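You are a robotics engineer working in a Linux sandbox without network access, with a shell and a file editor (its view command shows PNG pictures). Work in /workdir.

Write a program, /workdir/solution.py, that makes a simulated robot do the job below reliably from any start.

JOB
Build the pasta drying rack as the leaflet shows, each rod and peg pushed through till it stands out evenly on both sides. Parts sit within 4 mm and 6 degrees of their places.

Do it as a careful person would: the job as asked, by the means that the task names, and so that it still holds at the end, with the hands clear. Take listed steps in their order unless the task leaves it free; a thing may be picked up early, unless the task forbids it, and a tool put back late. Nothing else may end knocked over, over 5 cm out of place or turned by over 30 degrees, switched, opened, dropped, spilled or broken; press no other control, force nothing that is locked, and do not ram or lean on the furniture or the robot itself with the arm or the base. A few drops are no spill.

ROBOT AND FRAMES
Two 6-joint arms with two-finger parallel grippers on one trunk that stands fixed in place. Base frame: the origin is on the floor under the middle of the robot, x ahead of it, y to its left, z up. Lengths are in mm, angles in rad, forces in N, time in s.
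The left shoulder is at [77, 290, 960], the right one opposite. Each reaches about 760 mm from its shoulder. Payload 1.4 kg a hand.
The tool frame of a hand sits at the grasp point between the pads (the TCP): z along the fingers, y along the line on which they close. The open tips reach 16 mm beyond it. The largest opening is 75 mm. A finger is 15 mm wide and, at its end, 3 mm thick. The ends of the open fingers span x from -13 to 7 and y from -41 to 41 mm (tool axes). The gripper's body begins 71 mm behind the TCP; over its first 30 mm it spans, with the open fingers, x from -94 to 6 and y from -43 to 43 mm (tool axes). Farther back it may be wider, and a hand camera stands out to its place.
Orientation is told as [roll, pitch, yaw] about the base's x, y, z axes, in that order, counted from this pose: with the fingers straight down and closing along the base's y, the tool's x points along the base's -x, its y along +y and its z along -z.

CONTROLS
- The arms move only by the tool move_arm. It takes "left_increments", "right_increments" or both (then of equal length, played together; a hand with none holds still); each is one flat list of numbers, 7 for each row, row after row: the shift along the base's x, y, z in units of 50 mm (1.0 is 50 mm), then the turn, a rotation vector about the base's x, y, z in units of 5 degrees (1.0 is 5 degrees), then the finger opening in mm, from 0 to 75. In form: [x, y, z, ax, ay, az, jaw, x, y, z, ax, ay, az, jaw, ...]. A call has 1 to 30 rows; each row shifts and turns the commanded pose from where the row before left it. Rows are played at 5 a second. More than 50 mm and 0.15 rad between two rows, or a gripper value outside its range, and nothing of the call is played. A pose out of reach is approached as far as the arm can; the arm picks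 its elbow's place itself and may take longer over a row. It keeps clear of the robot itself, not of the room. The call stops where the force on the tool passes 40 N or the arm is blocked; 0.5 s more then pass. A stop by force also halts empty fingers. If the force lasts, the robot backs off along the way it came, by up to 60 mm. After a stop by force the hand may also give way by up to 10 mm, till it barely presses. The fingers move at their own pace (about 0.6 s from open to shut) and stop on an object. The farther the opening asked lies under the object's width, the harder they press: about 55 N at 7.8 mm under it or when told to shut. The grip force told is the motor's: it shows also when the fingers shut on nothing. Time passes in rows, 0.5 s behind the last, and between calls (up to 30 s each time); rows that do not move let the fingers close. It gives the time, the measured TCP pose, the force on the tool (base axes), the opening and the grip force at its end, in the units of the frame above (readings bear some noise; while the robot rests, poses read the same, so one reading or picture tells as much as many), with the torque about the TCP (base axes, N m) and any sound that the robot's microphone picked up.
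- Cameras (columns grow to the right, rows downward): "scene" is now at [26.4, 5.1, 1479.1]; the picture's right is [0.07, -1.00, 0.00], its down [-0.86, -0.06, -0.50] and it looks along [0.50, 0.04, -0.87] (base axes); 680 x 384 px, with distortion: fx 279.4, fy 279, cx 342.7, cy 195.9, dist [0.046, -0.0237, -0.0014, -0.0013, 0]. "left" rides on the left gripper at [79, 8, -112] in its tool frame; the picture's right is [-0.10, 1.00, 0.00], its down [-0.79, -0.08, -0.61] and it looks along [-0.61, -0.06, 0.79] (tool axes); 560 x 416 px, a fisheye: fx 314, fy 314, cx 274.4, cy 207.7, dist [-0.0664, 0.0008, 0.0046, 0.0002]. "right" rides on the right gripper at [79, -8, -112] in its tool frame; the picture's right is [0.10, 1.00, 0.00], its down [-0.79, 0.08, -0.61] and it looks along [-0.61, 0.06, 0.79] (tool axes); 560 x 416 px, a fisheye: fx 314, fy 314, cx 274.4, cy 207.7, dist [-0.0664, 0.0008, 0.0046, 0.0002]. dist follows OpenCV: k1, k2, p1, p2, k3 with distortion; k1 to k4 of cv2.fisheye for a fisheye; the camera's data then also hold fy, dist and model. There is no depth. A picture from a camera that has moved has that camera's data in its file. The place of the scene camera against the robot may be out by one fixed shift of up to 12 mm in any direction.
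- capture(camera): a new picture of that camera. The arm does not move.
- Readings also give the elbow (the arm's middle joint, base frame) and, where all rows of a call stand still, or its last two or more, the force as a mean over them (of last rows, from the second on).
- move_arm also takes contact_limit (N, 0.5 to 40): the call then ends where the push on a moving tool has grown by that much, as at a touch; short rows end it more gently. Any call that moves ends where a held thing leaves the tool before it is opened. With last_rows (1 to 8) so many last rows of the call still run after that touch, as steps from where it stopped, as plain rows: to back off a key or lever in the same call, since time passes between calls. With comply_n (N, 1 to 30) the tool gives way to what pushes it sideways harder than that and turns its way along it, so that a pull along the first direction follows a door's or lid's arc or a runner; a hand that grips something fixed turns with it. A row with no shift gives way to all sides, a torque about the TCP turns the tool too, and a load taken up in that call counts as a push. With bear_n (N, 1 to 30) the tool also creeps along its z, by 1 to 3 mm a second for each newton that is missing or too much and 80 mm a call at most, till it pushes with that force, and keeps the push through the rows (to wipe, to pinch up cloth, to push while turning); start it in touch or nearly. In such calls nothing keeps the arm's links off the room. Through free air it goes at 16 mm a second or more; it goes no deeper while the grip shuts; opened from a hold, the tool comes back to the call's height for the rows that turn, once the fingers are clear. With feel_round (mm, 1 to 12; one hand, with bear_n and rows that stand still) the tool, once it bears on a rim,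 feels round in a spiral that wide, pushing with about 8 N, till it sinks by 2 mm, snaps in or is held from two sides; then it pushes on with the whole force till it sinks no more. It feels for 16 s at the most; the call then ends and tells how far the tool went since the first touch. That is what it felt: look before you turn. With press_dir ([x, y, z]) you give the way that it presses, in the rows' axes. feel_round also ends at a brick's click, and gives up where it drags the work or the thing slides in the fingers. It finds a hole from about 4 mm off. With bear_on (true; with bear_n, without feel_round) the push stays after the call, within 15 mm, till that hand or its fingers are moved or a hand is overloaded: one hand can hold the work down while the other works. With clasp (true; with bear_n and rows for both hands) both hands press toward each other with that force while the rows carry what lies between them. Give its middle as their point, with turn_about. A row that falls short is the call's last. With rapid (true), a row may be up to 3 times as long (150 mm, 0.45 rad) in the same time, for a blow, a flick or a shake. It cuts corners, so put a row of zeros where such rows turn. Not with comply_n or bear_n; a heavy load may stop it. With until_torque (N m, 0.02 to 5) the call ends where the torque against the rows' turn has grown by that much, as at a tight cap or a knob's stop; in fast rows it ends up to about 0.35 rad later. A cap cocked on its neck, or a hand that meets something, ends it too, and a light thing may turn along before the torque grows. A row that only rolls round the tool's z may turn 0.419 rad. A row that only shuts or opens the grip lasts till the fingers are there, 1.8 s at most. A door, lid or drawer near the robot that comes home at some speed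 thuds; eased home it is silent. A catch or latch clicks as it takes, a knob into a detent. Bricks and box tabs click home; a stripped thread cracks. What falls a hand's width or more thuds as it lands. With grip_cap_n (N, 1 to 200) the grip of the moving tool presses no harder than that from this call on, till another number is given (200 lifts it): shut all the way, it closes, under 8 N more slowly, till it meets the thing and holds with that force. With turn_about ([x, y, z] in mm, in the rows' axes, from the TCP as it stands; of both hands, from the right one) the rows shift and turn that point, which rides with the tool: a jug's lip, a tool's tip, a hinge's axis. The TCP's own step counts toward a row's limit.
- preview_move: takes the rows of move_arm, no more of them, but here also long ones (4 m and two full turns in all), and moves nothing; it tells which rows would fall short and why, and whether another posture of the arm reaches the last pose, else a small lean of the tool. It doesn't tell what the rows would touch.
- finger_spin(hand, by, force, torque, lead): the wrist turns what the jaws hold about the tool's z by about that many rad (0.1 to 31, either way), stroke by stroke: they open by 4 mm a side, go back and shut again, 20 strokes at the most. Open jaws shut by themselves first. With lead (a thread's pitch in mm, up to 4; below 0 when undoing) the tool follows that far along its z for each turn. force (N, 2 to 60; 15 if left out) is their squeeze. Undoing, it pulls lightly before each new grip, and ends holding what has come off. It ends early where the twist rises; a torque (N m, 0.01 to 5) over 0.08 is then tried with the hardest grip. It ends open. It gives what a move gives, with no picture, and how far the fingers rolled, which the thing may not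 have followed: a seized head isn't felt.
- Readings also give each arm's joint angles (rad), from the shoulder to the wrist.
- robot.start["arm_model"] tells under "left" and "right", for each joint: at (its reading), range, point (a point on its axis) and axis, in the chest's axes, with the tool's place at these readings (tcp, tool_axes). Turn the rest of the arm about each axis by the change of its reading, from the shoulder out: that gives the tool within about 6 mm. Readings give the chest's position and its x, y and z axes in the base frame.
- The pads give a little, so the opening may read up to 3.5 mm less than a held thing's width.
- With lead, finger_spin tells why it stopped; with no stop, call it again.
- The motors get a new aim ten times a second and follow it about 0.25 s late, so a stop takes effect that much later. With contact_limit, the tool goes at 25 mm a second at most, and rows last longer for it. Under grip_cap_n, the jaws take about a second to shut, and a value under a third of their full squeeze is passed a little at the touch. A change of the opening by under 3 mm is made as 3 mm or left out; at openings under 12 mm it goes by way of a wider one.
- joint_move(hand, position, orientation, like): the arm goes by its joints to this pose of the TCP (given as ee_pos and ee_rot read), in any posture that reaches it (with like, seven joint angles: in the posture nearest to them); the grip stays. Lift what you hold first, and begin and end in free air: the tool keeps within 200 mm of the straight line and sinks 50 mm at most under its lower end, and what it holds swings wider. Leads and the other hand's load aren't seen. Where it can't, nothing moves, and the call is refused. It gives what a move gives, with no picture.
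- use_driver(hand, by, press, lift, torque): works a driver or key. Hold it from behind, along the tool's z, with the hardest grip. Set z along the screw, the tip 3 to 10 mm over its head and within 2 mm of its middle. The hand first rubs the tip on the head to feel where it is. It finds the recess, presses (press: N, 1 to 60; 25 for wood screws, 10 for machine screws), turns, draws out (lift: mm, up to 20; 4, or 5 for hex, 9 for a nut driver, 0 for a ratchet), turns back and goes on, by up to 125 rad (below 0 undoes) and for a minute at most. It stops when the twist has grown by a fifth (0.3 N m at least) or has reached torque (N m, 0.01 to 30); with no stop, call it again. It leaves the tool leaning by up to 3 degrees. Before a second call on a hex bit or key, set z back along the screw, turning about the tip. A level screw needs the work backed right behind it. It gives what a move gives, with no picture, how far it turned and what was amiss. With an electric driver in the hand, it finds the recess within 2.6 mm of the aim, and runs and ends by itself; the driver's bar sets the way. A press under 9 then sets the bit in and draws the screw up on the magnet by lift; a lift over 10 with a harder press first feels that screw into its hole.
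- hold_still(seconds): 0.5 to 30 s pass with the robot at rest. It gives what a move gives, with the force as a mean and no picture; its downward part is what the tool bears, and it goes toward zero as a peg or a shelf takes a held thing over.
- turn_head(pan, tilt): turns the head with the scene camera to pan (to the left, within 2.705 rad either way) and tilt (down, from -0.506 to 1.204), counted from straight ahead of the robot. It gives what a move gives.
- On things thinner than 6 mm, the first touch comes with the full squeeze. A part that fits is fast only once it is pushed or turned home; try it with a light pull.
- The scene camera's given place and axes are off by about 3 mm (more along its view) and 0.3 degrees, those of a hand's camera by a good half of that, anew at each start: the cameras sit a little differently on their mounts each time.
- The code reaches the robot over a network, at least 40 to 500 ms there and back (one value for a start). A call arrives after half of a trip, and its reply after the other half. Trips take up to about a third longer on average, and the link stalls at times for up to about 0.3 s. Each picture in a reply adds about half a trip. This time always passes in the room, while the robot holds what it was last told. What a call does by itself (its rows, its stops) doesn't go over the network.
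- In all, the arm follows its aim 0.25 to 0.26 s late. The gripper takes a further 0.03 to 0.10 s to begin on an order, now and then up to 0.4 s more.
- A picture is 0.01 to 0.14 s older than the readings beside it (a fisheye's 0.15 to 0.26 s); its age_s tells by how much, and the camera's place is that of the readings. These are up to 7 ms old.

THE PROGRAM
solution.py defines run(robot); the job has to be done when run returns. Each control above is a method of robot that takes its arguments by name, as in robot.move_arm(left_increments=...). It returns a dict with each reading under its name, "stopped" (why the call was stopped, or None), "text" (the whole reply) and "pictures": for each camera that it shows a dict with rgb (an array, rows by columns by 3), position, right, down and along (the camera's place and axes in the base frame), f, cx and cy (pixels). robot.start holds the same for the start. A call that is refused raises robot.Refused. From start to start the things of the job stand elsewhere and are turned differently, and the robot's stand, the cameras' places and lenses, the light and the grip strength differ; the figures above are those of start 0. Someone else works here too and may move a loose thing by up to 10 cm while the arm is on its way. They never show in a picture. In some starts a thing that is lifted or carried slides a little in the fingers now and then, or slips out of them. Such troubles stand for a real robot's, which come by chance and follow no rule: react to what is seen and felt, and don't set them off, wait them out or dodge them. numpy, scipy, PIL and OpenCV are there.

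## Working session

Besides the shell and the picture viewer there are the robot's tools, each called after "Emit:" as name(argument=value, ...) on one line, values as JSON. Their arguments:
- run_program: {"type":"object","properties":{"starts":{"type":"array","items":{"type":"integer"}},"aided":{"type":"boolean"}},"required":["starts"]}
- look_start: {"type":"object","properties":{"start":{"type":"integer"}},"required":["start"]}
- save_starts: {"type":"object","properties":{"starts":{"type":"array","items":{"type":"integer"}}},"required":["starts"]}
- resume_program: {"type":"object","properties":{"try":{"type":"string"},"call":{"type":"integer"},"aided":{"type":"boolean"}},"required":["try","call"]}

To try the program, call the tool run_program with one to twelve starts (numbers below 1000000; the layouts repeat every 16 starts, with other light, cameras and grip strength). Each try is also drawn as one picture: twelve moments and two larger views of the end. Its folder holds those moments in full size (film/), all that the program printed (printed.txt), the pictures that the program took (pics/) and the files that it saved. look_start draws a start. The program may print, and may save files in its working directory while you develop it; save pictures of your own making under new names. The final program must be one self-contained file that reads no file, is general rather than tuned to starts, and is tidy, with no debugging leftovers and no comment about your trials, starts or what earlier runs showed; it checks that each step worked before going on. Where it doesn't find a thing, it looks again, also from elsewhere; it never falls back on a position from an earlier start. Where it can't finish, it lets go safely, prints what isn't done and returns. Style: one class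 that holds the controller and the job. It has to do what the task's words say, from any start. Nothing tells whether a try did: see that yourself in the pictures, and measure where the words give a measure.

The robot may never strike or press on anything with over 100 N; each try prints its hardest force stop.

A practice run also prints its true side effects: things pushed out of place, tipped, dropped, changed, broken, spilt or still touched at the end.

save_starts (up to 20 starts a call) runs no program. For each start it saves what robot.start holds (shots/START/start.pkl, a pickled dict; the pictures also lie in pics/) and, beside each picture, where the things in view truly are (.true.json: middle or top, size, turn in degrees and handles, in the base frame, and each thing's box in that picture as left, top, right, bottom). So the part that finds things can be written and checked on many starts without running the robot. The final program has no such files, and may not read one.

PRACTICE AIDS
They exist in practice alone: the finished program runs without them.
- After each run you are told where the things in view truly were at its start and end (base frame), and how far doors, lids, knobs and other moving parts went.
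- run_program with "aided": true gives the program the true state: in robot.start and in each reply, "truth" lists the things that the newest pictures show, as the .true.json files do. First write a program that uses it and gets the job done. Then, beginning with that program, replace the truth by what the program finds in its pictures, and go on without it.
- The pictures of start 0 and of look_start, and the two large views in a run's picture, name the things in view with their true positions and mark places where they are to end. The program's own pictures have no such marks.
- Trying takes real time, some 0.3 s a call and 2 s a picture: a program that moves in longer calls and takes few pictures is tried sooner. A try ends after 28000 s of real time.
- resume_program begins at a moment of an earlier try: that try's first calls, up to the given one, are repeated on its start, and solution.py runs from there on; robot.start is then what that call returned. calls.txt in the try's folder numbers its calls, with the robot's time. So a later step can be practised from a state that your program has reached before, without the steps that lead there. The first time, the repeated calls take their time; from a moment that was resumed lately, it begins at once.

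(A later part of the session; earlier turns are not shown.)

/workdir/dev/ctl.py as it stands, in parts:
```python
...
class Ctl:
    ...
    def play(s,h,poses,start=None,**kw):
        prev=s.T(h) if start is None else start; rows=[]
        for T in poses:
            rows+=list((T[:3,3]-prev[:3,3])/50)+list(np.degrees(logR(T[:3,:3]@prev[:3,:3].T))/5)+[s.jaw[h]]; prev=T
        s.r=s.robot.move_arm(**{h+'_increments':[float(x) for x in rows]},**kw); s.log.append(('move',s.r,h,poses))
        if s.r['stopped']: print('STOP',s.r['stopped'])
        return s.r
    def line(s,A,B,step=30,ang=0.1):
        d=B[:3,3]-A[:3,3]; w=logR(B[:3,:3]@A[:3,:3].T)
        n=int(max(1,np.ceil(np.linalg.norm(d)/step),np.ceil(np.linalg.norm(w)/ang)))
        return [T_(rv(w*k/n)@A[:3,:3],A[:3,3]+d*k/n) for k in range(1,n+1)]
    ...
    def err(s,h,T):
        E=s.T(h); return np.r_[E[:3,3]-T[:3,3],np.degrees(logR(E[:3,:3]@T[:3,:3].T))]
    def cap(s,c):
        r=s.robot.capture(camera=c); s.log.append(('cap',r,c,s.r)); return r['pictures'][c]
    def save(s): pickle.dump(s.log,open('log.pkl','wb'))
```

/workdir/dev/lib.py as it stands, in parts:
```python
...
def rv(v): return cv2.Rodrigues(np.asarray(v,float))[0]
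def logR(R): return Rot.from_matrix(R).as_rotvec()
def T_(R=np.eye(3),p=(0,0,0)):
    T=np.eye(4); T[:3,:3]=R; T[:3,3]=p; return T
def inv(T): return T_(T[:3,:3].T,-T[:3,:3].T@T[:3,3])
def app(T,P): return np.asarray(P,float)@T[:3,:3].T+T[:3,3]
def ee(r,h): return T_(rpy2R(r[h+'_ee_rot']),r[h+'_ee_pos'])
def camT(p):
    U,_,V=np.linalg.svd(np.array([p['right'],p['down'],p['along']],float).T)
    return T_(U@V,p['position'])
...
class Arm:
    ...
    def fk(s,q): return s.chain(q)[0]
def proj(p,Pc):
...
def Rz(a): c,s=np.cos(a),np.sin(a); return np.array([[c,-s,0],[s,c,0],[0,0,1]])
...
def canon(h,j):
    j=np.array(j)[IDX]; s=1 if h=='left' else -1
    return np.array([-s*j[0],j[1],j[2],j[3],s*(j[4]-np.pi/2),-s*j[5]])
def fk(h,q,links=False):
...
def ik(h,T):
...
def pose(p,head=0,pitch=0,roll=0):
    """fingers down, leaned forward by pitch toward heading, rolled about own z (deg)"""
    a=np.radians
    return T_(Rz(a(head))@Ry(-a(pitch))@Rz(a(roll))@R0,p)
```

```bash
cd /workdir; python3 -c "
import sys; sys.path.insert(0,'dev')
from lib import *
log=pickle.load(open('runs/004_start0/log.pkl','rb'))
caps=[e for e in log if e[0]=='cap']
ims=[e[1]['pictures'][e[2]]['rgb'][::-1,::-1] for e in caps]
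im=np.vstack([np.hstack([cv2.resize(ims[j],(280,208),interpolation=cv2.INTER_AREA) if j<len(ims) else np.zeros((208,280,3),'u1') for j in range(i*5,i*5+5)]) for i in range(4)])
cv2.imwrite('pics/m.png',im[:,:,::-1])
# command tracking
h='left'; C=ee(log[0][1],h); prev=log[0][1]
k=0
for e in log[1:]:
    if e[0]!='move' or e[2]!=h: continue
    A=ee(prev,h); B=e[3][-1]
    C=T_(B[:3,:3]@A[:3,:3].T@C[:3,:3],C[:3,3]+B[:3,3]-A[:3,3]); prev=e[1]
    q=canon(h,prev[h+'_joint angles']); T,P,Ax=fk(h,q,True)
    F=np.array(prev[h+'_force']); M=np.array(prev[h+'_ft_torque'])
    tau=np.cross(Ax,T[:3,3]-P)@F/1000+Ax@M
    k+=1
    if k%4==0 or k>55: print(k,((ik(h,C)[0]-ik(h,ee(prev,h))[0])*1000).round(),tau)
"
```

```text
4 [  2.  11.   9. -10.   8.   9.] [-0.43 -0.33 -0.2   0.03 -0.19 -0.04]
8 [  3.  15. -12.  -3.   5.  13.] [-0.13  0.07  0.65  0.55 -0.05 -0.04]
12 [  3.  15. -15.   4.   4.  11.] [-0.14 -0.06  0.51  0.45 -0.03 -0.02]
16 [ 1.  1.  7. -4.  5. 10.] [ 0.47 -0.37 -0.53 -0.27  0.17  0.02]
20 [ 0. -9.  4. -7.  6.  8.] [-0.26 -0.2  -0.51 -0.3  -0.1  -0.04]
24 [  4. -14.   6. -10.   2.  12.] [-0.19  0.05 -0.58 -0.48 -0.1  -0.1 ]
28 [  2. -16.   6.  -9.  -1.  10.] [-0.33 -0.13 -0.96 -0.72 -0.16 -0.14]
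32 [ -1. -12.  -2.  -6.   1.   5.] [ 0.19  0.04 -0.47 -0.39  0.07  0.  ]
36 [-6. -8. -7. -1.  5. -3.] [-0.1   0.15  0.01 -0.05 -0.06  0.04]
40 [ -6. -10. -13.  13.   6.  -5.] [ 0.22  0.49 -0.02 -0.29  0.07  0.06]
44 [ -5. -14. -15.  17.   6.  -4.] [ 0.    0.66  0.56  0.13 -0.01  0.02]
48 [ -5. -10.  -4.   2.   8.  -4.] [ 0.1   0.28  0.21  0.07  0.01 -0.01]
52 [ -4.  -8.   8. -12.   7.  -2.] [ 0.19  0.05 -0.35 -0.31  0.06  0.01]
56 [  2.  15. -15.  13.   3.   4.] [-0.09  0.31  1.03  0.74 -0.04  0.02]
57 [  2.  15. -15.  13.   3.   4.] [-0.3   0.13  0.62  0.45 -0.15 -0.04]
58 [  4.  -2.   9.  -0. -10.   7.] [ 0.03 -0.33 -0.5  -0.32  0.05 -0.04]
59 [  4.  -2.   9.  -0. -10.   7.] [ 0.01 -0.34 -0.44 -0.22  0.01 -0.04]
60 [  4. -19.  -9.   8. -11.   8.] [ 0.09  0.38  0.26  0.02  0.07 -0.01]
61 [  4. -17. -12.  11. -10.   7.] [-0.11  0.36  0.16 -0.06 -0.05 -0.06]
62 [ -1. -18.   8. -13.  -8.   2.] [ 0.1  -0.37 -0.92 -0.57  0.01 -0.05]
63 [ -1. -18.   8. -12.  -7.  -0.] [-0.35 -0.18 -0.84 -0.62 -0.15 -0.1 ]
64 [ -5.  -2. -10.  -2.   8.  -7.] [0.2  0.6  1.22 0.75 0.04 0.06]
65 [-5. -3. -9. -2.  8. -7.] [0.11 0.06 0.47 0.37 0.04 0.05]
66 [ -3.  14.   9. -12.   7.  -6.] [ 0.08 -0.26  0.05  0.15  0.06  0.07]
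67 [ -3.  14.   8. -12.   7.  -5.] [ 0.26 -0.13 -0.05  0.03  0.08  0.05]
68 [ -5.  11.  13. -11.   9.  -6.] [-0.18 -0.88 -0.95 -0.36 -0.02 -0.01]
69 [  3.  17. -13.  13.  -7.  10.] [-0.53  0.71  1.38  0.97 -0.23 -0.1 ]
70 [  4.  18.   3.  -6. -10.  11.] [-0.26 -0.66 -0.22  0.21 -0.06 -0.06]
71 [  3. -11. -24.  18. -10.  10.] [-0.01  0.79  1.08  0.6  -0.01 -0.02]
72 [  4. -14.   3. -11. -10.   6.] [-0.39 -0.37 -0.4  -0.14 -0.13 -0.05]
73 [-0. 17.  4. -9. -3.  2.] [-0.14 -0.14 -0.17 -0.03 -0.04  0.  ]
74 [ -1. -20. -10.  11.  -3.   2.] [-0.29  0.82  0.78  0.22 -0.09 -0.05]
75 [  4.  18. -17.  13.  -6.   7.] [ 0.28 -0.02  1.36  1.24  0.07 -0.  ]
76 [ 3. 18. -3. -5. -5.  9.] [-0.28  0.03  0.8   0.68 -0.07 -0.05]
77 [  4. -22. -17.   8.  -4.   9.] [-0.22  1.13  1.21  0.71 -0.03 -0.01]
78 [  4. -23.  10.   7.  -6. -11.] [-0.14 -0.89 -1.74 -1.24  0.07 -0.15]
79 [ 2. 20.  2. -3. -5. -5.] [ 0.23 -0.83 -0.41 -0.1  -0.   -0.05]
80 [  1. -29. -13.   2.  -6.  -5.] [-0.48  0.7   0.33  0.05 -0.04  0.01]
81 [ -5. -20.  -7.   8.  10.   5.] [-0.35  0.23 -0.73 -0.88 -0.13 -0.09]
82 [-7. 15. 11. -8. 12.  0.] [ 0.39 -0.22 -0.21 -0.05  0.08  0.01]
83 [ -7. -16. -23.  15.  13.   1.] [0.57 1.01 1.   0.44 0.18 0.04]
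84 [  5. -20.   5.  -5.  -7.   9.] [ 0.07  0.44  0.02 -0.11  0.03 -0.04]
85 [ 5. 17.  6. -5.  5.  5.] [-0.22 -0.92 -0.52 -0.12 -0.02  0.  ]
86 [  3. -26.  -8.   5.   6.   5.] [ 0.29  0.79  1.15  0.62  0.02 -0.11]
87 [ 5.  8. -2.  5.  7. -9.] [ 0.3   0.26  1.36  0.96  0.15 -0.1 ]
88 [  4.  28.  20. -13.   2.  -8.] [-0.39 -1.58 -1.01 -0.3  -0.07  0.09]
89 [  4. -25. -10.  19.   1.  -7.] [-0.    1.46  0.97  0.3  -0.1  -0.08]
90 [  5.  15. -10.   8. -10.   4.] [-0.57  0.63  1.47  1.21 -0.09 -0.18]
91 [  6.  13.   8.  -4. -10.  16.] [-0.2  -0.98 -0.52 -0.02 -0.12 -0.03]
92 [  6. -22. -20.  19.  -8.  10.] [-0.    0.74  0.95  0.59  0.04 -0.11]
93 [-3. 11. -5.  9. 10. -5.] [0.49 1.15 1.77 1.21 0.15 0.16]
94 [-3. 19.  0. -3.  1. -9.] [ 0.13  0.15 -0.06 -0.08  0.07  0.03]
95 [ -3. -23. -15.  15.   2.  -9.] [-0.06  0.54 -0.58 -0.88 -0.02 -0.01]
96 [-4.  4.  5.  2. -1. 10.] [ 0.22 -0.38 -0.4  -0.2   0.11  0.  ]
97 [-3. 16. -1.  1.  5. 10.] [-0.02 -0.62 -0.4  -0.03  0.02  0.02]
98 [  6. -15. -15.  19.  -7.  -7.] [ 0.   -0.07 -0.19 -0.16  0.03  0.02]
99 [  4.  20. -21.  54.  -5.   5.] [ 0.14  0.18  0.73  0.48  0.01 -0.08]
```

View /workdir/pics/m.png

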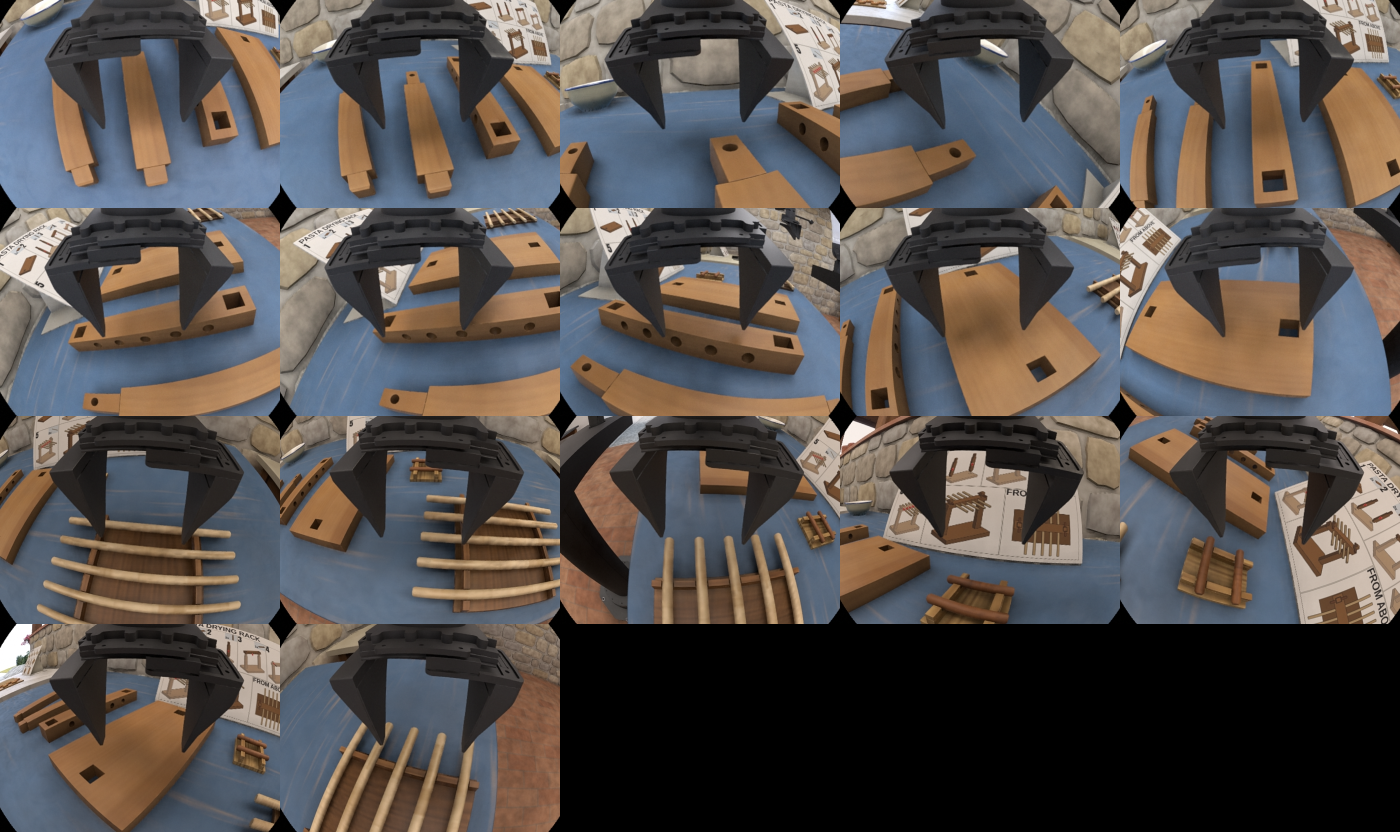

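```bash
cd /workdir; python3 -c "
import sys; sys.path.insert(0,'dev')
from lib import *
log=pickle.load(open('runs/004_start0/log.pkl','rb'))
caps=[e for e in log if e[0]=='cap']
ims=[e[1]['pictures'][e[2]]['rgb'][::-1,::-1] for e in caps]
def cr(i,x,y,w=150): 
    return cv2.resize(ims[i][y:y+w*3//4,x:x+w],(450,338),interpolation=cv2.INTER_CUBIC)
im=np.vstack([np.hstack([cr(0,260,290),cr(1,90,300),cr(3,120,250,180)]),np.hstack([cr(7,260,220,240),cr(8,300,260),cr(14,100,230,200)]),np.hstack([cr(12,190,220,200),cr(13,160,290,200),cr(13,100,90,380)])])
im=(255*(im/255.)**0.7).astype('u1')
cv2.imwrite('pics/m.png',im[:,:,::-1])
"
```

```text
(no output)
```

View /workdir/pics/m.png

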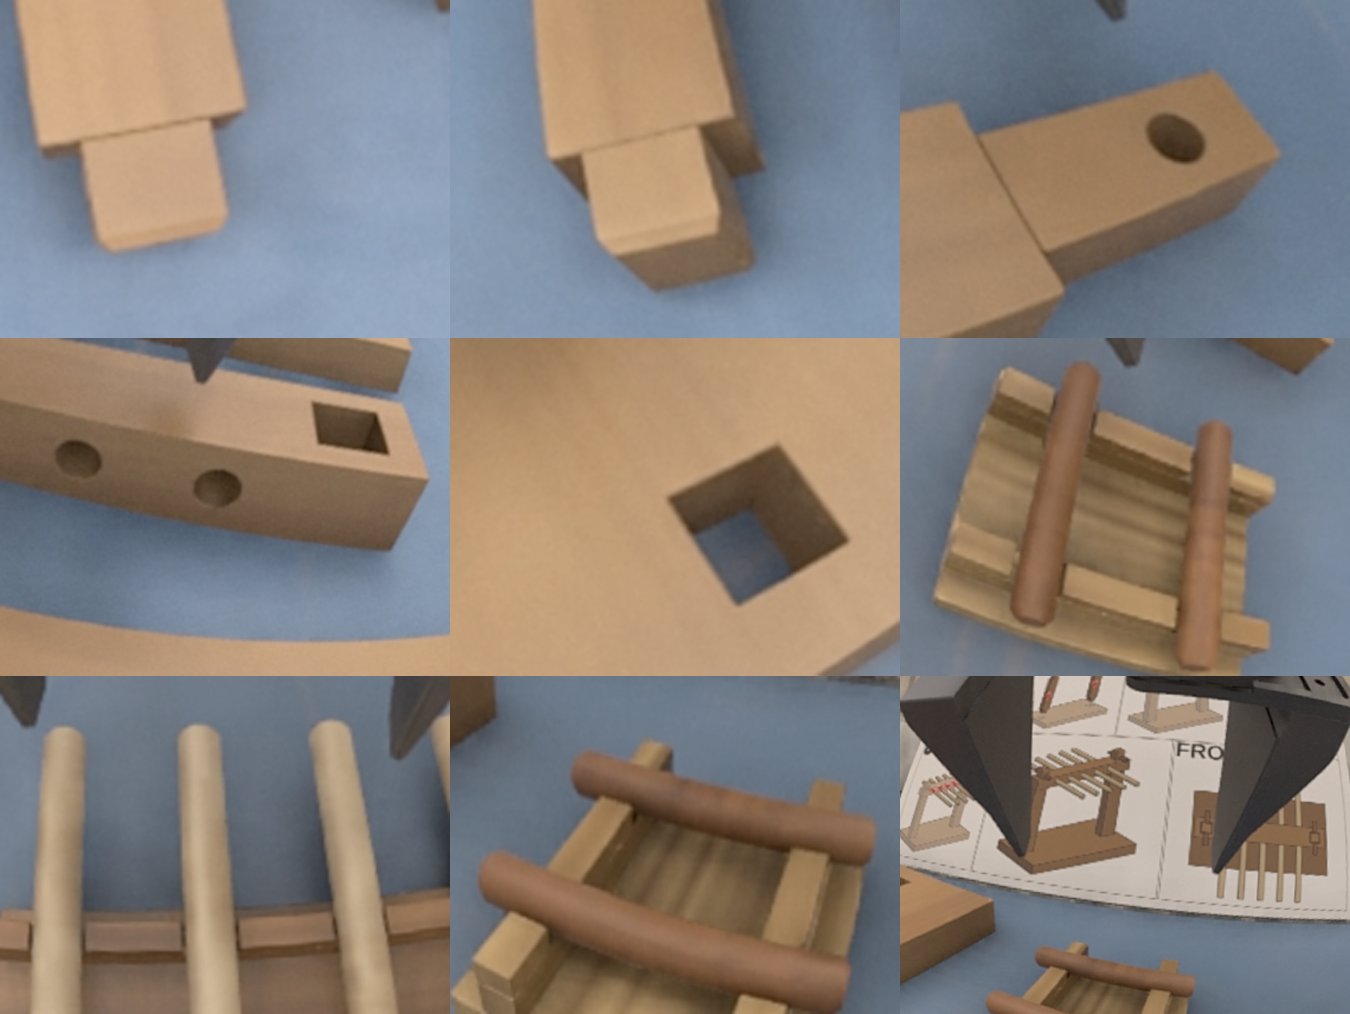

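```bash
cd /workdir; cat > dev/measure.py <<'EOF'
from lib import *
from scipy.optimize import least_squares
from scipy.ndimage import map_coordinates, gaussian_filter1d
E3=np.eye(3)
def box_edges(lo,hi,skip=None):
    out=[]; b=np.array([lo,hi],float)
    for a in range(3):
        u,v=(a+1)%3,(a+2)%3
        for i in (0,1):
            for j in (0,1):
                if skip in ((u,i),(v,j)): continue
                A=np.zeros(3); A[u]=b[i,u]; A[v]=b[j,v]; B=A.copy(); A[a]=lo[a]; B[a]=hi[a]
                out.append((A,B,E3[u]*(2*i-1),E3[v]*(2*j-1)))
    return out
def sq(cx,a,b,z,n):
    c=[np.array([cx+i*a/2,j*b/2,z]) for i,j in((-1,-1),(1,-1),(1,1),(-1,1))]
    return [(c[i],c[(i+1)%4],n,n) for i in range(4)]
def circ(c,r,n):
    a=np.arange(17)*np.pi/8; r=r/np.cos(np.pi/16); P=np.array(c)+r*np.stack([np.cos(a),0*a,np.sin(a)],1)
    return [(P[i],P[i+1],n,n,1) for i in range(16)]
D=dict(bs=107,ba=23,bb=23,ms=107,ma=25,mb=25,hs=38,hd=14,hz=0,lo=-102,hi=72,tw=22,tt=20,uw=22,ut=20,pz=107,pd=12,grow=0)
def parts(D):
    g=D['grow']; Z=E3[2]; Y=E3[1]
    def bx(lo,hi,skip=None): return box_edges(np.array(lo)-g,np.array(hi)+g,skip)
    base=bx([-140,-75,-11],[140,75,11])+sq(D['bs'],D['ba'],D['bb'],11,Z)+sq(-D['bs'],D['ba'],D['bb'],11,Z)
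    beam=bx([-135,-20,-14],[135,20,14])+sq(D['ms'],D['ma'],D['mb'],14,Z)+sq(-D['ms'],D['ma'],D['mb'],14,Z)
    for k in range(-2,3):
        for s in(1,-1): beam+=circ([k*D['hs'],20*s,D['hz']],D['hd']/2,Y*s)
    up=bx([-18,-11,D['lo']],[18,11,D['hi']])+bx([-D['uw']/2,-D['ut']/2,D['hi']],[D['uw']/2,D['ut']/2,122],(2,0))+[e for e in bx([-D['tw']/2,-D['tt']/2,-120],[D['tw']/2,D['tt']/2,D['lo']],(2,1)) if e[0][2]!=e[1][2]]
    for s in(1,-1): up+=circ([0,s*D['ut']/2,D['pz']],D['pd']/2,Y*s)
    return dict(base=(base,[([-140,-75,-11],[140,75,11])]),beam=(beam,[([-135,-20,-14],[135,20,14])]),up=(up,[([-18,-11,D['lo']],[18,11,D['hi']]),([-11,-10,-122],[11,10,122])]))
M0=parts(D)
CNT={k:[1 if len(e)==5 else max(3,int(np.linalg.norm(e[1]-e[0])/5)) for e in v[0]] for k,v in M0.items()}
def samples(M,k):
    P=[];Tn=[];N1=[];N2=[]
    for e,n in zip(M[k][0],CNT[k]):
        f=(np.arange(n)+1)/(n+1); P.append(e[0]+f[:,None]*(e[1]-e[0])); Tn+= [(e[1]-e[0])/np.linalg.norm(e[1]-e[0])]*n; N1+=[e[2]]*n; N2+=[e[3]]*n
    return np.vstack(P),np.array(Tn),np.array(N1),np.array(N2)
def hit(o,P,lo,hi):
    d=P-o; d[np.abs(d)<1e-9]=1e-9; a=(np.array(lo)+.4-o)/d; b=(np.array(hi)-.4-o)/d
    t0=np.minimum(a,b).max(1); t1=np.maximum(a,b).min(1); return (t0<t1)&(t0<1)&(t1>0)
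def search(p,uv,n,R):
    im=p['rgb'].astype('f4'); s=np.arange(-R-3,R+3.01,.5); t=np.stack([-n[:,1],n[:,0]],1)
    pr=0
    for o in(-1,0,1):
        X=uv[:,None]+s[None,:,None]*n[:,None]+o*t[:,None]
        pr=pr+cv2.remap(im,X[...,0].astype('f4'),X[...,1].astype('f4'),cv2.INTER_CUBIC)/3
    g=np.linalg.norm(gaussian_filter1d(pr,1.6,axis=1,order=1),axis=2)*2
    dark=((pr.max(2)-pr.min(2))<0.22*pr.max(2))&(pr.max(2)<95)&(pr[...,2]-pr[...,0]<14)
    w=g*np.exp(-.5*(s/R/0.7)**2); pk=np.zeros_like(g,bool); pk[:,1:-1]=(g[:,1:-1]>g[:,:-2])&(g[:,1:-1]>=g[:,2:]); pk[:,:6]=pk[:,-6:]=0
    i=np.clip((w*pk).argmax(1),6,len(s)-7); k=np.arange(len(i)); a,b,c=g[k,i-1],g[k,i],g[k,i+1]
    off=s[i]+.25*(a-c)/np.minimum(a-2*b+c,-1e-6)
    ok=pk[k,i]&(b>5)&~(dark[k,i-6]&dark[k,i-5])&~(dark[k,i+6]&dark[k,i+5])
    return off,ok
def obs(p,C,objs,M,R):
    out=[]
    for j,(k,T) in enumerate(objs):
        P,Tn,N1,N2=samples(M,k); o=app(inv(T),C[:3,3]); v=o-P; v/=np.linalg.norm(v,axis=1)[:,None]
        a,b=(v*N1).sum(1),(v*N2).sum(1); vis=(np.maximum(a,b)>.15)&(np.minimum(abs(a),abs(b))>.12)
        for k2,T2 in objs:
            for lo,hi in M[k2][1]: vis&=~hit(app(inv(T2),C[:3,3]),app(inv(T2)@T,P),lo,hi)
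        X=inv(C)@T; Pc=app(X,P); uv=proj(p,Pc); t=proj(p,app(X,P+Tn*.1))-uv; t/=np.linalg.norm(t,axis=1)[:,None]
        vis&=(Pc[:,2]>20)&(uv[:,0]>8)&(uv[:,1]>8)&(uv[:,0]<551)&(uv[:,1]<407)&(np.hypot(uv[:,0]-274,uv[:,1]-208)<300)
        idx=np.nonzero(vis)[0]
        if not len(idx): continue
        n=np.stack([t[idx,1],-t[idx,0]],1); off,ok=search(p,uv[idx],n,R)
        out.append((j,idx[ok],(uv[idx]+n*off[:,None])[ok],n[ok]))
    return out
def dT(x): return T_(rv(x[3:6]/200),x[:3])
def resid(p,C,objs,S,O):
    return np.concatenate([((proj(p,app(inv(C)@objs[j][1],S[objs[j][0]][idx]))-uv)*n).sum(1) for j,idx,uv,n in O if len(idx)])
def lying(x,y,yaw): return T_(Rz(np.radians(yaw))@np.array([[0,0,1.],[1,0,0],[0,1,0]]),[x,y,751])
def draw(p,C,objs,M,O=None,z=1):
    im=cv2.resize(p['rgb'],None,fx=z,fy=z,interpolation=cv2.INTER_CUBIC)
    for j,idx,uv,n in O:
        u=proj(p,app(inv(C)@objs[j][1],samples(M,objs[j][0])[0][idx])) if len(idx) else []
        for a,b in zip(u,uv):
            cv2.circle(im,tuple(((a+.5)*z-.5).round().astype(int)),1,(0,255,0) if np.linalg.norm(a-b)<1 else (255,0,0),-1)
    return im[::-1,::-1]
if __name__=='__main__':
    log=pickle.load(open('../runs/004_start0/log.pkl','rb'))
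    caps=[e for e in log if e[0]=='cap']; caps=[caps[i] for i in (0,1,2,3,4,5,6,7,8,9,15)]
    pics=[e[1]['pictures'][e[2]] for e in caps]; Cs=[camT(p) for p in pics]
    objs=[('base',T_(Rz(np.radians(-5)),[559,46,751])),('beam',T_(Rz(np.radians(-2)),[586,208,754])),('up',lying(537,305,6)),('up',lying(534,408,20))]
    keys=list(D)
    for rnd,Rs in enumerate([(24,18,12,8,5),(8,5,3),(4,3),(3,2),(2,)]):
        M=parts(D); S={k:samples(M,k)[0] for k in M}; Os=[]
        for i,p in enumerate(pics):
            for R in Rs:
                O=obs(p,Cs[i],objs,M,R)
                r=least_squares(lambda x:np.r_[resid(p,Cs[i]@dT(x),objs,S,O),x*.1],np.zeros(6),loss='cauchy',f_scale=R/4); Cs[i]=Cs[i]@dT(r.x)
            Os.append(O)
        def un(x):
            d={k:D[k]+v for k,v in zip(keys,x)}; x=x[len(keys):]
            ob=[objs[0]]+[(k,T_(Rz(x[3*j+2]/200)@T[:3,:3],T[:3,3]+[x[3*j],x[3*j+1],0])) for j,(k,T) in enumerate(objs[1:])]; x=x[9:]
            return d,ob,[C@dT(x[6*i:6*i+6]) for i,C in enumerate(Cs)]
        cache={}
        def f(x):
            d,ob,cs=un(x); key=tuple(d.values())
            if key not in cache: m=parts(d); cache[key]={k:samples(m,k)[0] for k in m}
            return np.concatenate([resid(p,C,ob,cache[key],O) for p,C,O in zip(pics,cs,Os)]+[x*.03])
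        r=least_squares(f,np.zeros(len(keys)+9+6*len(pics)),loss='cauchy',f_scale=.6,max_nfev=8)
        D,objs,Cs=un(r.x); print({k:round(float(v),2) for k,v in D.items()},np.median(abs(r.fun)))
    for e,p,C in zip(caps,pics,Cs):
        C0=camT(p); h=e[2]; E=ee(e[3],h); Tt=C@inv(C0)@E
        print(h,np.degrees(canon(h,e[3][h+'_joint angles'])).round(),'tcp',Tt[:3,3]-E[:3,3],'rot',np.degrees(logR(C[:3,:3]@C0[:3,:3].T)))
    M=parts(D); ims=[draw(pics[i],Cs[i],objs,M,obs(pics[i],Cs[i],objs,M,3)) for i in (0,3,5,7,8,10)]
    cv2.imwrite('../pics/m.png',np.vstack([np.hstack(ims[:3]),np.hstack(ims[3:])])[:,:,::-1])
EOF
cd dev; time python3 measure.py
```

```text
{'bs': 111.18, 'ba': 22.47, 'bb': 22.27, 'ms': 111.13, 'ma': 22.92, 'mb': 22.59, 'hs': 38.11, 'hd': 12.51, 'hz': 0.32, 'lo': -100.93, 'hi': 68.69, 'tw': 28.38, 'tt': 23.55, 'uw': 21.86, 'ut': 22.35, 'pz': 104.79, 'pd': 8.9, 'grow': -0.09} 0.23106052978054392
{'bs': 111.64, 'ba': 22.43, 'bb': 21.82, 'ms': 112.0, 'ma': 22.64, 'mb': 22.57, 'hs': 38.01, 'hd': 12.59, 'hz': 0.41, 'lo': -100.68, 'hi': 69.12, 'tw': 28.67, 'tt': 20.8, 'uw': 21.85, 'ut': 22.02, 'pz': 103.71, 'pd': 10.25, 'grow': -0.11} 0.14728317090846918
{'bs': 111.68, 'ba': 22.39, 'bb': 21.7, 'ms': 112.01, 'ma': 22.63, 'mb': 22.56, 'hs': 38.01, 'hd': 12.58, 'hz': 0.41, 'lo': -100.69, 'hi': 69.17, 'tw': 28.97, 'tt': 20.55, 'uw': 21.85, 'ut': 22.05, 'pz': 103.63, 'pd': 10.59, 'grow': -0.11} 0.14605946606555661
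{'bs': 111.64, 'ba': 22.4, 'bb': 21.88, 'ms': 112.01, 'ma': 22.63, 'mb': 22.56, 'hs': 38.0, 'hd': 12.58, 'hz': 0.42, 'lo': -100.68, 'hi': 69.17, 'tw': 28.88, 'tt': 20.58, 'uw': 21.85, 'ut': 22.05, 'pz': 103.63, 'pd': 10.6, 'grow': -0.11} 0.14127338144674842
{'bs': 111.64, 'ba': 22.41, 'bb': 21.79, 'ms': 112.01, 'ma': 22.63, 'mb': 22.56, 'hs': 38.0, 'hd': 12.58, 'hz': 0.41, 'lo': -100.68, 'hi': 69.17, 'tw': 28.87, 'tt': 20.69, 'uw': 21.85, 'ut': 22.05, 'pz': 103.63, 'pd': 10.6, 'grow': -0.11} 0.14176847255527364
left [ 1. 52. 72. 56.  0.  1.] tcp [-0.25 -0.01  4.4 ] rot [ 0.3   6.08 -0.02]
left [  1.  30. 106.  22.  -1.   1.] tcp [-1.21 -0.12 -5.23] rot [0.03 6.3  0.03]
left [ 3. 61. 65. 10. -2.  2.] tcp [ -0.07  -3.8  -15.95] rot [-0.55  6.44 -0.03]
left [  8.  55.  74.  10.  -5. -54.] tcp [  2.3   -5.69 -14.66] rot [-1.08  6.59 -0.03]
left [-11.  45.  78.  40.   3. -11.] tcp [-2.41  8.91 -4.44] rot [1.41 6.27 0.21]
left [-12.  38.  99.  11.   0.  69.] tcp [  2.21   4.69 -12.72] rot [ 1.29  6.22 -0.17]
left [-10.  45.  89.  10.   1.  60.] tcp [  1.05   3.88 -14.47] rot [ 1.21  6.42 -0.25]
left [ -3.  54.  69.  44. -27.  63.] tcp [-2.07  2.14 -5.16] rot [ 0.67  6.65 -0.08]
left [-28.  49.  75.  36.   3.  -7.] tcp [-13.77  29.95   0.58] rot [-12.4   -2.61   0.58]
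left [-36.  52.  69.  49.   2.  44.] tcp [14.86  1.36 10.51] rot [11.5  12.23 -1.38]
right [36. 53. 65. 42. -2.  6.] tcp [-4.12 -4.44  6.9 ] rot [ 0.24 -1.35 -1.98]
real	0m15.362s
user	0m19.283s
sys	0m0.192s
```

View /workdir/pics/m.png

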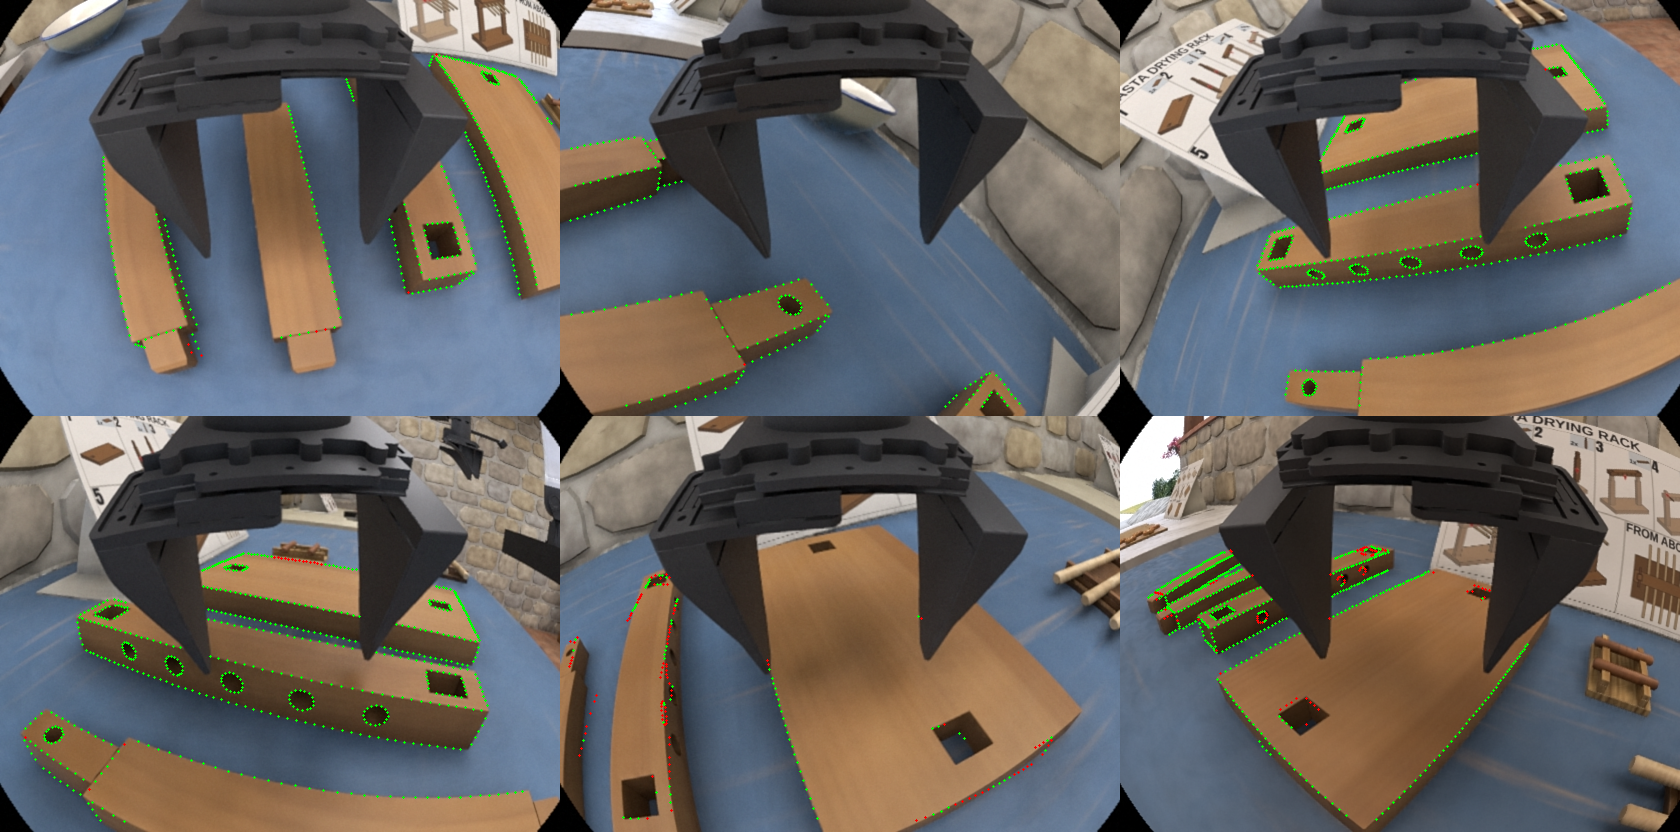

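```bash
cd /workdir
cat > solution.py <<'EOF'
import sys; sys.path.insert(0,'/workdir/dev')
from ctl import *
def run(robot):
    c=Ctl(robot); h='right'
    cmd=[c.T(h)]
    def go(Ts):
        c.play(h,Ts,start=cmd[0]); cmd[0]=Ts[-1]
    T=pose([560,-100,950],10,45,-30); go(c.line(cmd[0],T))
    q0=ik(h,T)[0]; rec=[]
    def m(): return ik(h,c.T(h))[0]
    # all joints ramp slowly
    for a in list(range(0,40,3))+list(range(40,-40,-3))+list(range(-40,10,3)):
        q=q0+a*1e-3*np.array([.4,1,-1,1,.6,.6]); go([fk(h,q)]); rec.append(np.r_[q-q0,m()-q0]*1000)
    np.save('ramp',rec)
    # decaying dither
    rng=np.random.default_rng(0); D=np.array([5,20,-15,12,8,8])*1e-3
    for k in range(10):
        q=q0+rng.normal(0,.01,6)
        A=[1.3,1.2,1.1,1.0,.9,.8,.7,.6,.5,.4,.3,0]
        go([fk(h,q)]+[fk(h,q+D*a*(-1)**i) for i,a in enumerate(A) for _ in range(2)])
        print('dither',(m()-q)*1000,c.err(h,fk(h,q)))
    # pulses
    for k in range(6):
        q=q0+rng.normal(0,.005,6); band=np.array([[3,10,8,6,5,5.]]*2)*1e-3
        for it in range(7):
            e=q-m(); s=(e>0).astype(int); b=band[s,range(6)]; act=abs(e)>[3e-4,3e-4,3e-4,6e-4,8e-4,1e-3]
            p=q+np.sign(e)*b*act
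            go([fk(h,p)]*3+[fk(h,q)]); e2=q-m()
            band[s,range(6)]=np.where(act,b+np.sign(e)*e2+(abs(e2-e)<3e-4)*1.5e-3,b)
            print('pulse',k,it,e2*1000,c.err(h,fk(h,q))[:3])
        print(band*1000)
    for j in (75,50,25,12,0):
        c.jaw[h]=j; go([cmd[0]]*4); print(c.r[h+'_finger_gap'],c.err(h,cmd[0])); c.cap(h)
    c.save()
EOF
```

```text
(no output)
```

Emit:
run_program(starts=[1])

```text
start 1: the program ran to its end; ended at 174 s after 121 calls; force stops 0; side effects: none; picture: runs/005_start1/film.png
truly, at the start (base frame, mm): rack base middle [517.0, -121.0, 751.0], turned -104.0 degrees; top beam middle [450.0, 41.0, 754.0], turned 92.0 degrees; upright middle [502.0, 140.0, 751.0], turned 10.0 degrees; locking peg middle [619.0, -314.0, 761.0], turned -89.0 degrees; upright middle [507.0, 271.0, 751.0], turned -16.0 degrees; locking peg middle [659.0, -313.0, 761.0], turned -89.0 degrees; drying rod middle [334.0, -431.0, 762.0], turned -80.0 degrees; drying rod middle [372.0, -424.0, 762.0], turned -80.0 degrees; drying rod middle [409.0, -417.0, 762.0], turned -80.0 degrees; drying rod middle [447.0, -411.0, 762.0], turned -80.0 degrees; drying rod middle [484.0, -404.0, 762.0], turned -80.0 degrees; rod rest middle [409.0, -417.0, 751.0], turned -80.0 degrees
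truly, at the end (base frame, mm): rack base middle [517.0, -121.0, 751.0], turned -104.0 degrees; top beam middle [450.0, 41.0, 754.0], turned 92.0 degrees; upright middle [502.0, 140.0, 751.0], turned 10.0 degrees; locking peg middle [619.0, -314.0, 761.0], turned -89.0 degrees; upright middle [507.0, 271.0, 751.0], turned -16.0 degrees; locking peg middle [659.0, -313.0, 761.0], turned -89.0 degrees; drying rod middle [334.0, -431.0, 762.0], turned -80.0 degrees; drying rod middle [372.0, -424.0, 762.0], turned -80.0 degrees; drying rod middle [409.0, -417.0, 762.0], turned -80.0 degrees; drying rod middle [447.0, -411.0, 762.0], turned -80.0 degrees; drying rod middle [484.0, -404.0, 762.0], turned -80.0 degrees; leaflet middle [807.0, -38.0, 873.0], turned -88.0 degrees; peg rest middle [639.0, -314.0, 750.0], turned -89.0 degrees; rod rest middle [409.0, -417.0, 751.0], turned -80.0 degrees
  5.81]
 [10.61 16.94  3.81  9.97  4.35  6.25]]
pulse 2 0 [  2.14 -10.82 -12.27   6.74  -3.1    2.08] [-1.53 -1.36 -9.44]
pulse 2 1 [ 1.7  -3.35 -8.12  6.03 -1.29 -0.04] [-0.53 -0.96 -4.04]
pulse 2 2 [ 2.9  -2.87 13.03 -0.61 -4.63  0.88] [3.07 0.34 3.56]
pulse 2 3 [ 3.73 -1.85  4.25  6.42 -3.02 -0.04] [ 2.67 -0.56  1.66]
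pulse 2 4 [ 1.04  0.42  4.36 -4.51  6.33  0.35] [ 0.77 -1.46  1.26]
pulse 2 5 [ 1.88  1.05 -6.72  6.82 -1.87  2.55] [-0.03 -0.86 -1.14]
pulse 2 6 [-0.78 -1.41 -3.6   2.9  -0.86  1.43] [-0.53  0.34 -1.74]
[[  0.86  28.47   6.69 -13.99  11.57   5.  ]
 [ 13.47   9.64  -0.88   9.82   3.13   8.47]]
pulse 3 0 [ 0.95 -0.75  2.05  6.52 -0.76 -2.54] [1.82 0.39 1.39]
pulse 3 1 [ 1.64 -0.73 -1.15  1.71 -0.48  1.89] [ 0.32 -0.81 -0.61]
pulse 3 2 [ 1.19 -0.56 -1.84  1.58  0.63  1.47] [ 0.12 -0.81 -0.81]
pulse 3 3 [-0.61 -1.02 -0.87  3.97  2.    0.06] [ 0.52  0.19 -0.31]
pulse 3 4 [ 1.21 -0.56 -1.77 -4.46  0.32 -0.81] [-0.98 -1.11 -1.61]
pulse 3 5 [ 2.28  0.42 -2.81  1.9  -2.21 -0.  ] [ 0.02 -0.91 -0.61]
pulse 3 6 [ 1.86 -0.43 -0.76 -3.89 -0.4   2.19] [-0.58 -1.31 -1.11]
[[ 0.84 15.45 14.01  4.1   5.4   5.65]
 [ 9.36  8.82  6.85 14.43  5.32  6.53]]
pulse 4 0 [  0.27  -5.84 -15.19   8.04  -2.95   3.29] [-2.29 -0.62 -7.82]
pulse 4 1 [  0.42  -6.06 -12.82   7.97  -3.5   -3.68] [-1.69 -0.12 -6.92]
pulse 4 2 [ 0.84 -2.06 -1.42  5.39 -1.84 -1.5 ] [ 0.71  0.18 -0.82]
pulse 4 3 [ 0.2  -0.45  2.28  1.43 -0.28 -0.87] [0.81 0.28 0.88]
pulse 4 4 [ 0.01  0.24  1.2   0.43  2.11 -1.92] [ 0.51 -0.12  0.68]
pulse 4 5 [ 0.46 -0.07  3.58 -1.09  0.37  1.77] [ 0.71 -0.12  1.18]
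pulse 4 6 [-0.49 -0.37  4.44 -2.57  1.16 -0.2 ] [0.51 0.28 1.18]
[[ 2.73 25.66 19.95  8.57 13.56  5.6 ]
 [ 3.54 10.    2.04 30.76  5.37  4.41]]
pulse 5 0 [ 3.68  5.33 -3.38  1.18  3.34 -1.31] [ 0.46 -2.51  1.62]
pulse 5 1 [ 3.99 -0.76  0.14 -1.67 -0.72  0.16] [ 0.46 -2.01 -0.58]
pulse 5 2 [ 2.55  1.04 -3.43  4.92  0.14 -0.98] [ 0.66 -1.21 -0.08]
pulse 5 3 [ 0.15 -3.1   0.51  7.95 -1.44  1.45] [ 1.46  0.69 -0.28]
pulse 5 4 [-0.46 -5.41  1.9  -0.1   3.2  -0.62] [ 0.46 -0.11 -2.08]
pulse 5 5 [ 1.15 -3.61 -1.51  4.17  0.98  0.64] [ 0.66 -0.61 -1.88]
pulse 5 6 [ 0.37 -3.82 -0.56  0.98 -0.11  0.98] [ 0.06 -0.21 -2.08]
[[ 1.85 23.31 11.3  -0.11  1.8   6.15]
 [13.74 11.46  8.39 13.17  8.49  4.38]]
74.9 [-0.44  0.29 -2.08 -0.01  0.25  0.06]
50.2 [-0.34  0.29 -2.08  0.03  0.23  0.09]
25.1 [-0.24  0.19 -1.98  0.03  0.23  0.09]
12.2 [-0.14  0.19 -1.88  0.03  0.23  0.09]
0.0 [-0.04 -0.01 -1.78  0.03  0.23  0.09]
```

```bash
cd /workdir; grep dither runs/005_start1/printed.txt; python3 -c "
import numpy as np
np.set_printoptions(suppress=True, precision=1, linewidth=180)
r=np.load('runs/005_start1/ramp.npy'); print(np.c_[r[:,1],r[:,6:]][::1])
import matplotlib
"
```

```text
dither [-2.16 -0.84 11.37 -5.4   1.71 -1.54] [-1.29 -1.5  -3.26 -0.1   0.29  0.01]
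dither [-0.38  0.77  7.3  -6.16  1.52 -0.61] [-0.55 -0.2  -2.38 -0.01  0.12  0.06]
dither [-1.25  5.63  5.84 -4.79  2.12 -2.27] [-0.37 -0.56 -4.58 -0.14  0.38  0.11]
dither [-2.02  3.41  7.91 -6.94  2.22 -3.2 ] [-0.37 -1.02 -3.9  -0.13  0.25  0.1 ]
dither [-3.53 -3.1  10.21 -6.    4.36  0.79] [-0.72 -1.53 -1.52  0.17  0.13 -0.06]
dither [-1.29  3.36  5.02 -2.88  1.33 -0.08] [-0.47 -0.68 -3.29 -0.06  0.31 -0.02]
dither [ -0.44   1.37  15.03 -10.55   1.68  -1.69] [-1.58 -0.61 -5.07 -0.12  0.33  0.11]
dither [-1.85  1.57  9.62 -6.62  1.61 -0.71] [-0.74 -1.11 -3.63 -0.07  0.26 -0.01]
dither [-2.29  3.5   5.07 -2.15  2.11 -2.31] [-0.51 -1.24 -3.52 -0.15  0.36  0.05]
dither [-2.01  4.19  2.31 -2.29  1.18 -1.42] [ 0.13 -0.94 -2.75 -0.09  0.23 -0.01]
[[  0.   -3.7 -16.5  24.2   3.5   7.7  -7.7]
 [  3.   -3.4 -16.9  25.6   1.2   9.8  -8.3]
 [  6.   -3.   -8.5  11.3   3.4  10.8   0.2]
 [  9.   -2.4  -8.1  10.3   4.1  10.4   0.7]
 [ 12.   -0.7  -2.7   7.5   3.3  11.7   0.9]
 [ 15.    1.1  -2.2   7.1   3.4  10.4   2.2]
 [ 18.    3.2   0.7   2.7   4.5   9.7   3.7]
 [ 21.    2.6  10.2 -11.3  13.   13.5   4.5]
 [ 24.    5.5  10.  -11.9  14.   11.5   6.6]
 [ 27.    5.5  12.6 -11.2  14.1  11.6   8.4]
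 [ 30.    7.9  15.1 -15.5  16.2  12.6  11.1]
 [ 33.    8.3  18.4 -19.   21.2  13.6  14.2]
 [ 36.   10.6  19.4 -20.5  21.4  12.8  15.8]
 [ 39.   11.1  20.9 -22.   21.9  15.7  15.7]
 [ 40.   12.4  23.9 -23.5  23.5  18.5  19.2]
 [ 37.   11.7  23.6 -22.6  22.2  18.4  18.2]
 [ 34.   13.2  22.5 -23.6  24.   14.   21.7]
 [ 31.   10.3  22.6 -23.6  25.   17.2  20.6]
 [ 28.    9.   23.  -24.1  25.   18.1  19.7]
 [ 25.    7.6  21.9 -21.8  20.5  18.2  17.7]
 [ 22.   11.1  22.7 -24.3  24.1  14.9  18.9]
 [ 19.    7.3  21.8 -20.8  20.4  14.9  18.5]
 [ 16.    7.   20.7 -19.   17.9  13.3  16. ]
 [ 13.    7.8  22.7 -22.2  21.1  11.2  16.1]
 [ 10.    5.9  22.1 -22.9  22.1  13.1  14. ]
 [  7.    4.3  22.1  -7.1   6.1  12.9  12.3]
 [  4.    2.9  21.5  -6.6   6.1  13.8  11.3]
 [  1.    2.   21.8  -5.8   4.4  10.5   7.4]
 [ -2.    1.9  16.6   1.5  -0.2   4.2   7.7]
 [ -5.    0.2  14.9   3.1  -1.5   6.3   7. ]
 [ -8.   -1.1   6.9   8.8  -4.1   5.9  -1.3]
 [-11.   -1.    6.1   8.9  -6.1   0.2  -1.6]
 [-14.   -4.1   4.2   9.2  -7.4   1.5  -3.7]
 [-17.   -5.2  -0.6  13.5  -9.5  -2.1  -4.4]
 [-20.   -5.9  -3.3  14.2  -9.3  -4.   -3.9]
 [-23.   -7.2  -7.   20.3 -14.8  -3.2 -11.8]
 [-26.   -6.9  -6.4  19.4 -13.9  -8.3 -11. ]
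 [-29.   -8.8  -7.9  21.  -14.   -7.7 -11.6]
 [-32.   -9.5 -18.8  33.2 -29.   -9.5 -12.2]
 [-35.  -13.4 -19.3  34.7 -30.9  -7.3 -13.7]
 [-38.  -14.4 -20.3  33.4 -28.8 -12.  -14.4]
 [-40.  -15.4 -24.3  39.8 -35.2 -13.9 -19.7]
 [-37.  -14.9 -25.2  40.3 -35.4 -13.5 -19.5]
 [-34.  -14.1 -24.5  40.9 -36.  -14.9 -18.8]
 [-31.  -13.3 -26.   43.  -38.  -12.4 -19.8]
 [-28.  -11.3 -26.2  43.3 -37.9 -13.1 -19.1]
 [-25.  -15.2 -24.3  40.9 -36.4  -7.9 -17.8]
 [-22.  -11.  -24.1  39.8 -35.6 -11.5 -17.9]
 [-19.   -9.7 -24.4  40.9 -36.4 -12.4 -16.9]
 [-16.  -10.  -24.1  25.8 -19.3  -9.9 -18.7]
 [-13.   -9.3 -23.2  23.8 -17.2  -8.6 -12.8]
 [-10.   -8.9 -22.8  23.7 -17.4  -8.9 -12.5]
 [ -7.   -7.5 -24.3  25.8 -19.8  -8.8 -12.3]
 [ -4.   -5.5 -17.8  20.6 -11.4  -9.9  -9.1]
 [ -1.   -5.1 -19.3  22.6 -13.   -5.2  -8.8]
 [  2.   -3.  -10.1   9.4   0.4  -7.   -4.3]
 [  5.   -1.9 -10.7  11.1  -2.   -4.8  -5.1]
 [  8.   -0.3  -9.   10.5  -0.8   3.2  -2.6]]Traceback (most recent call last):
  File "<string>", line 5, in <module>
    import matplotlib
ModuleNotFoundError: No module named 'matplotlib'
```

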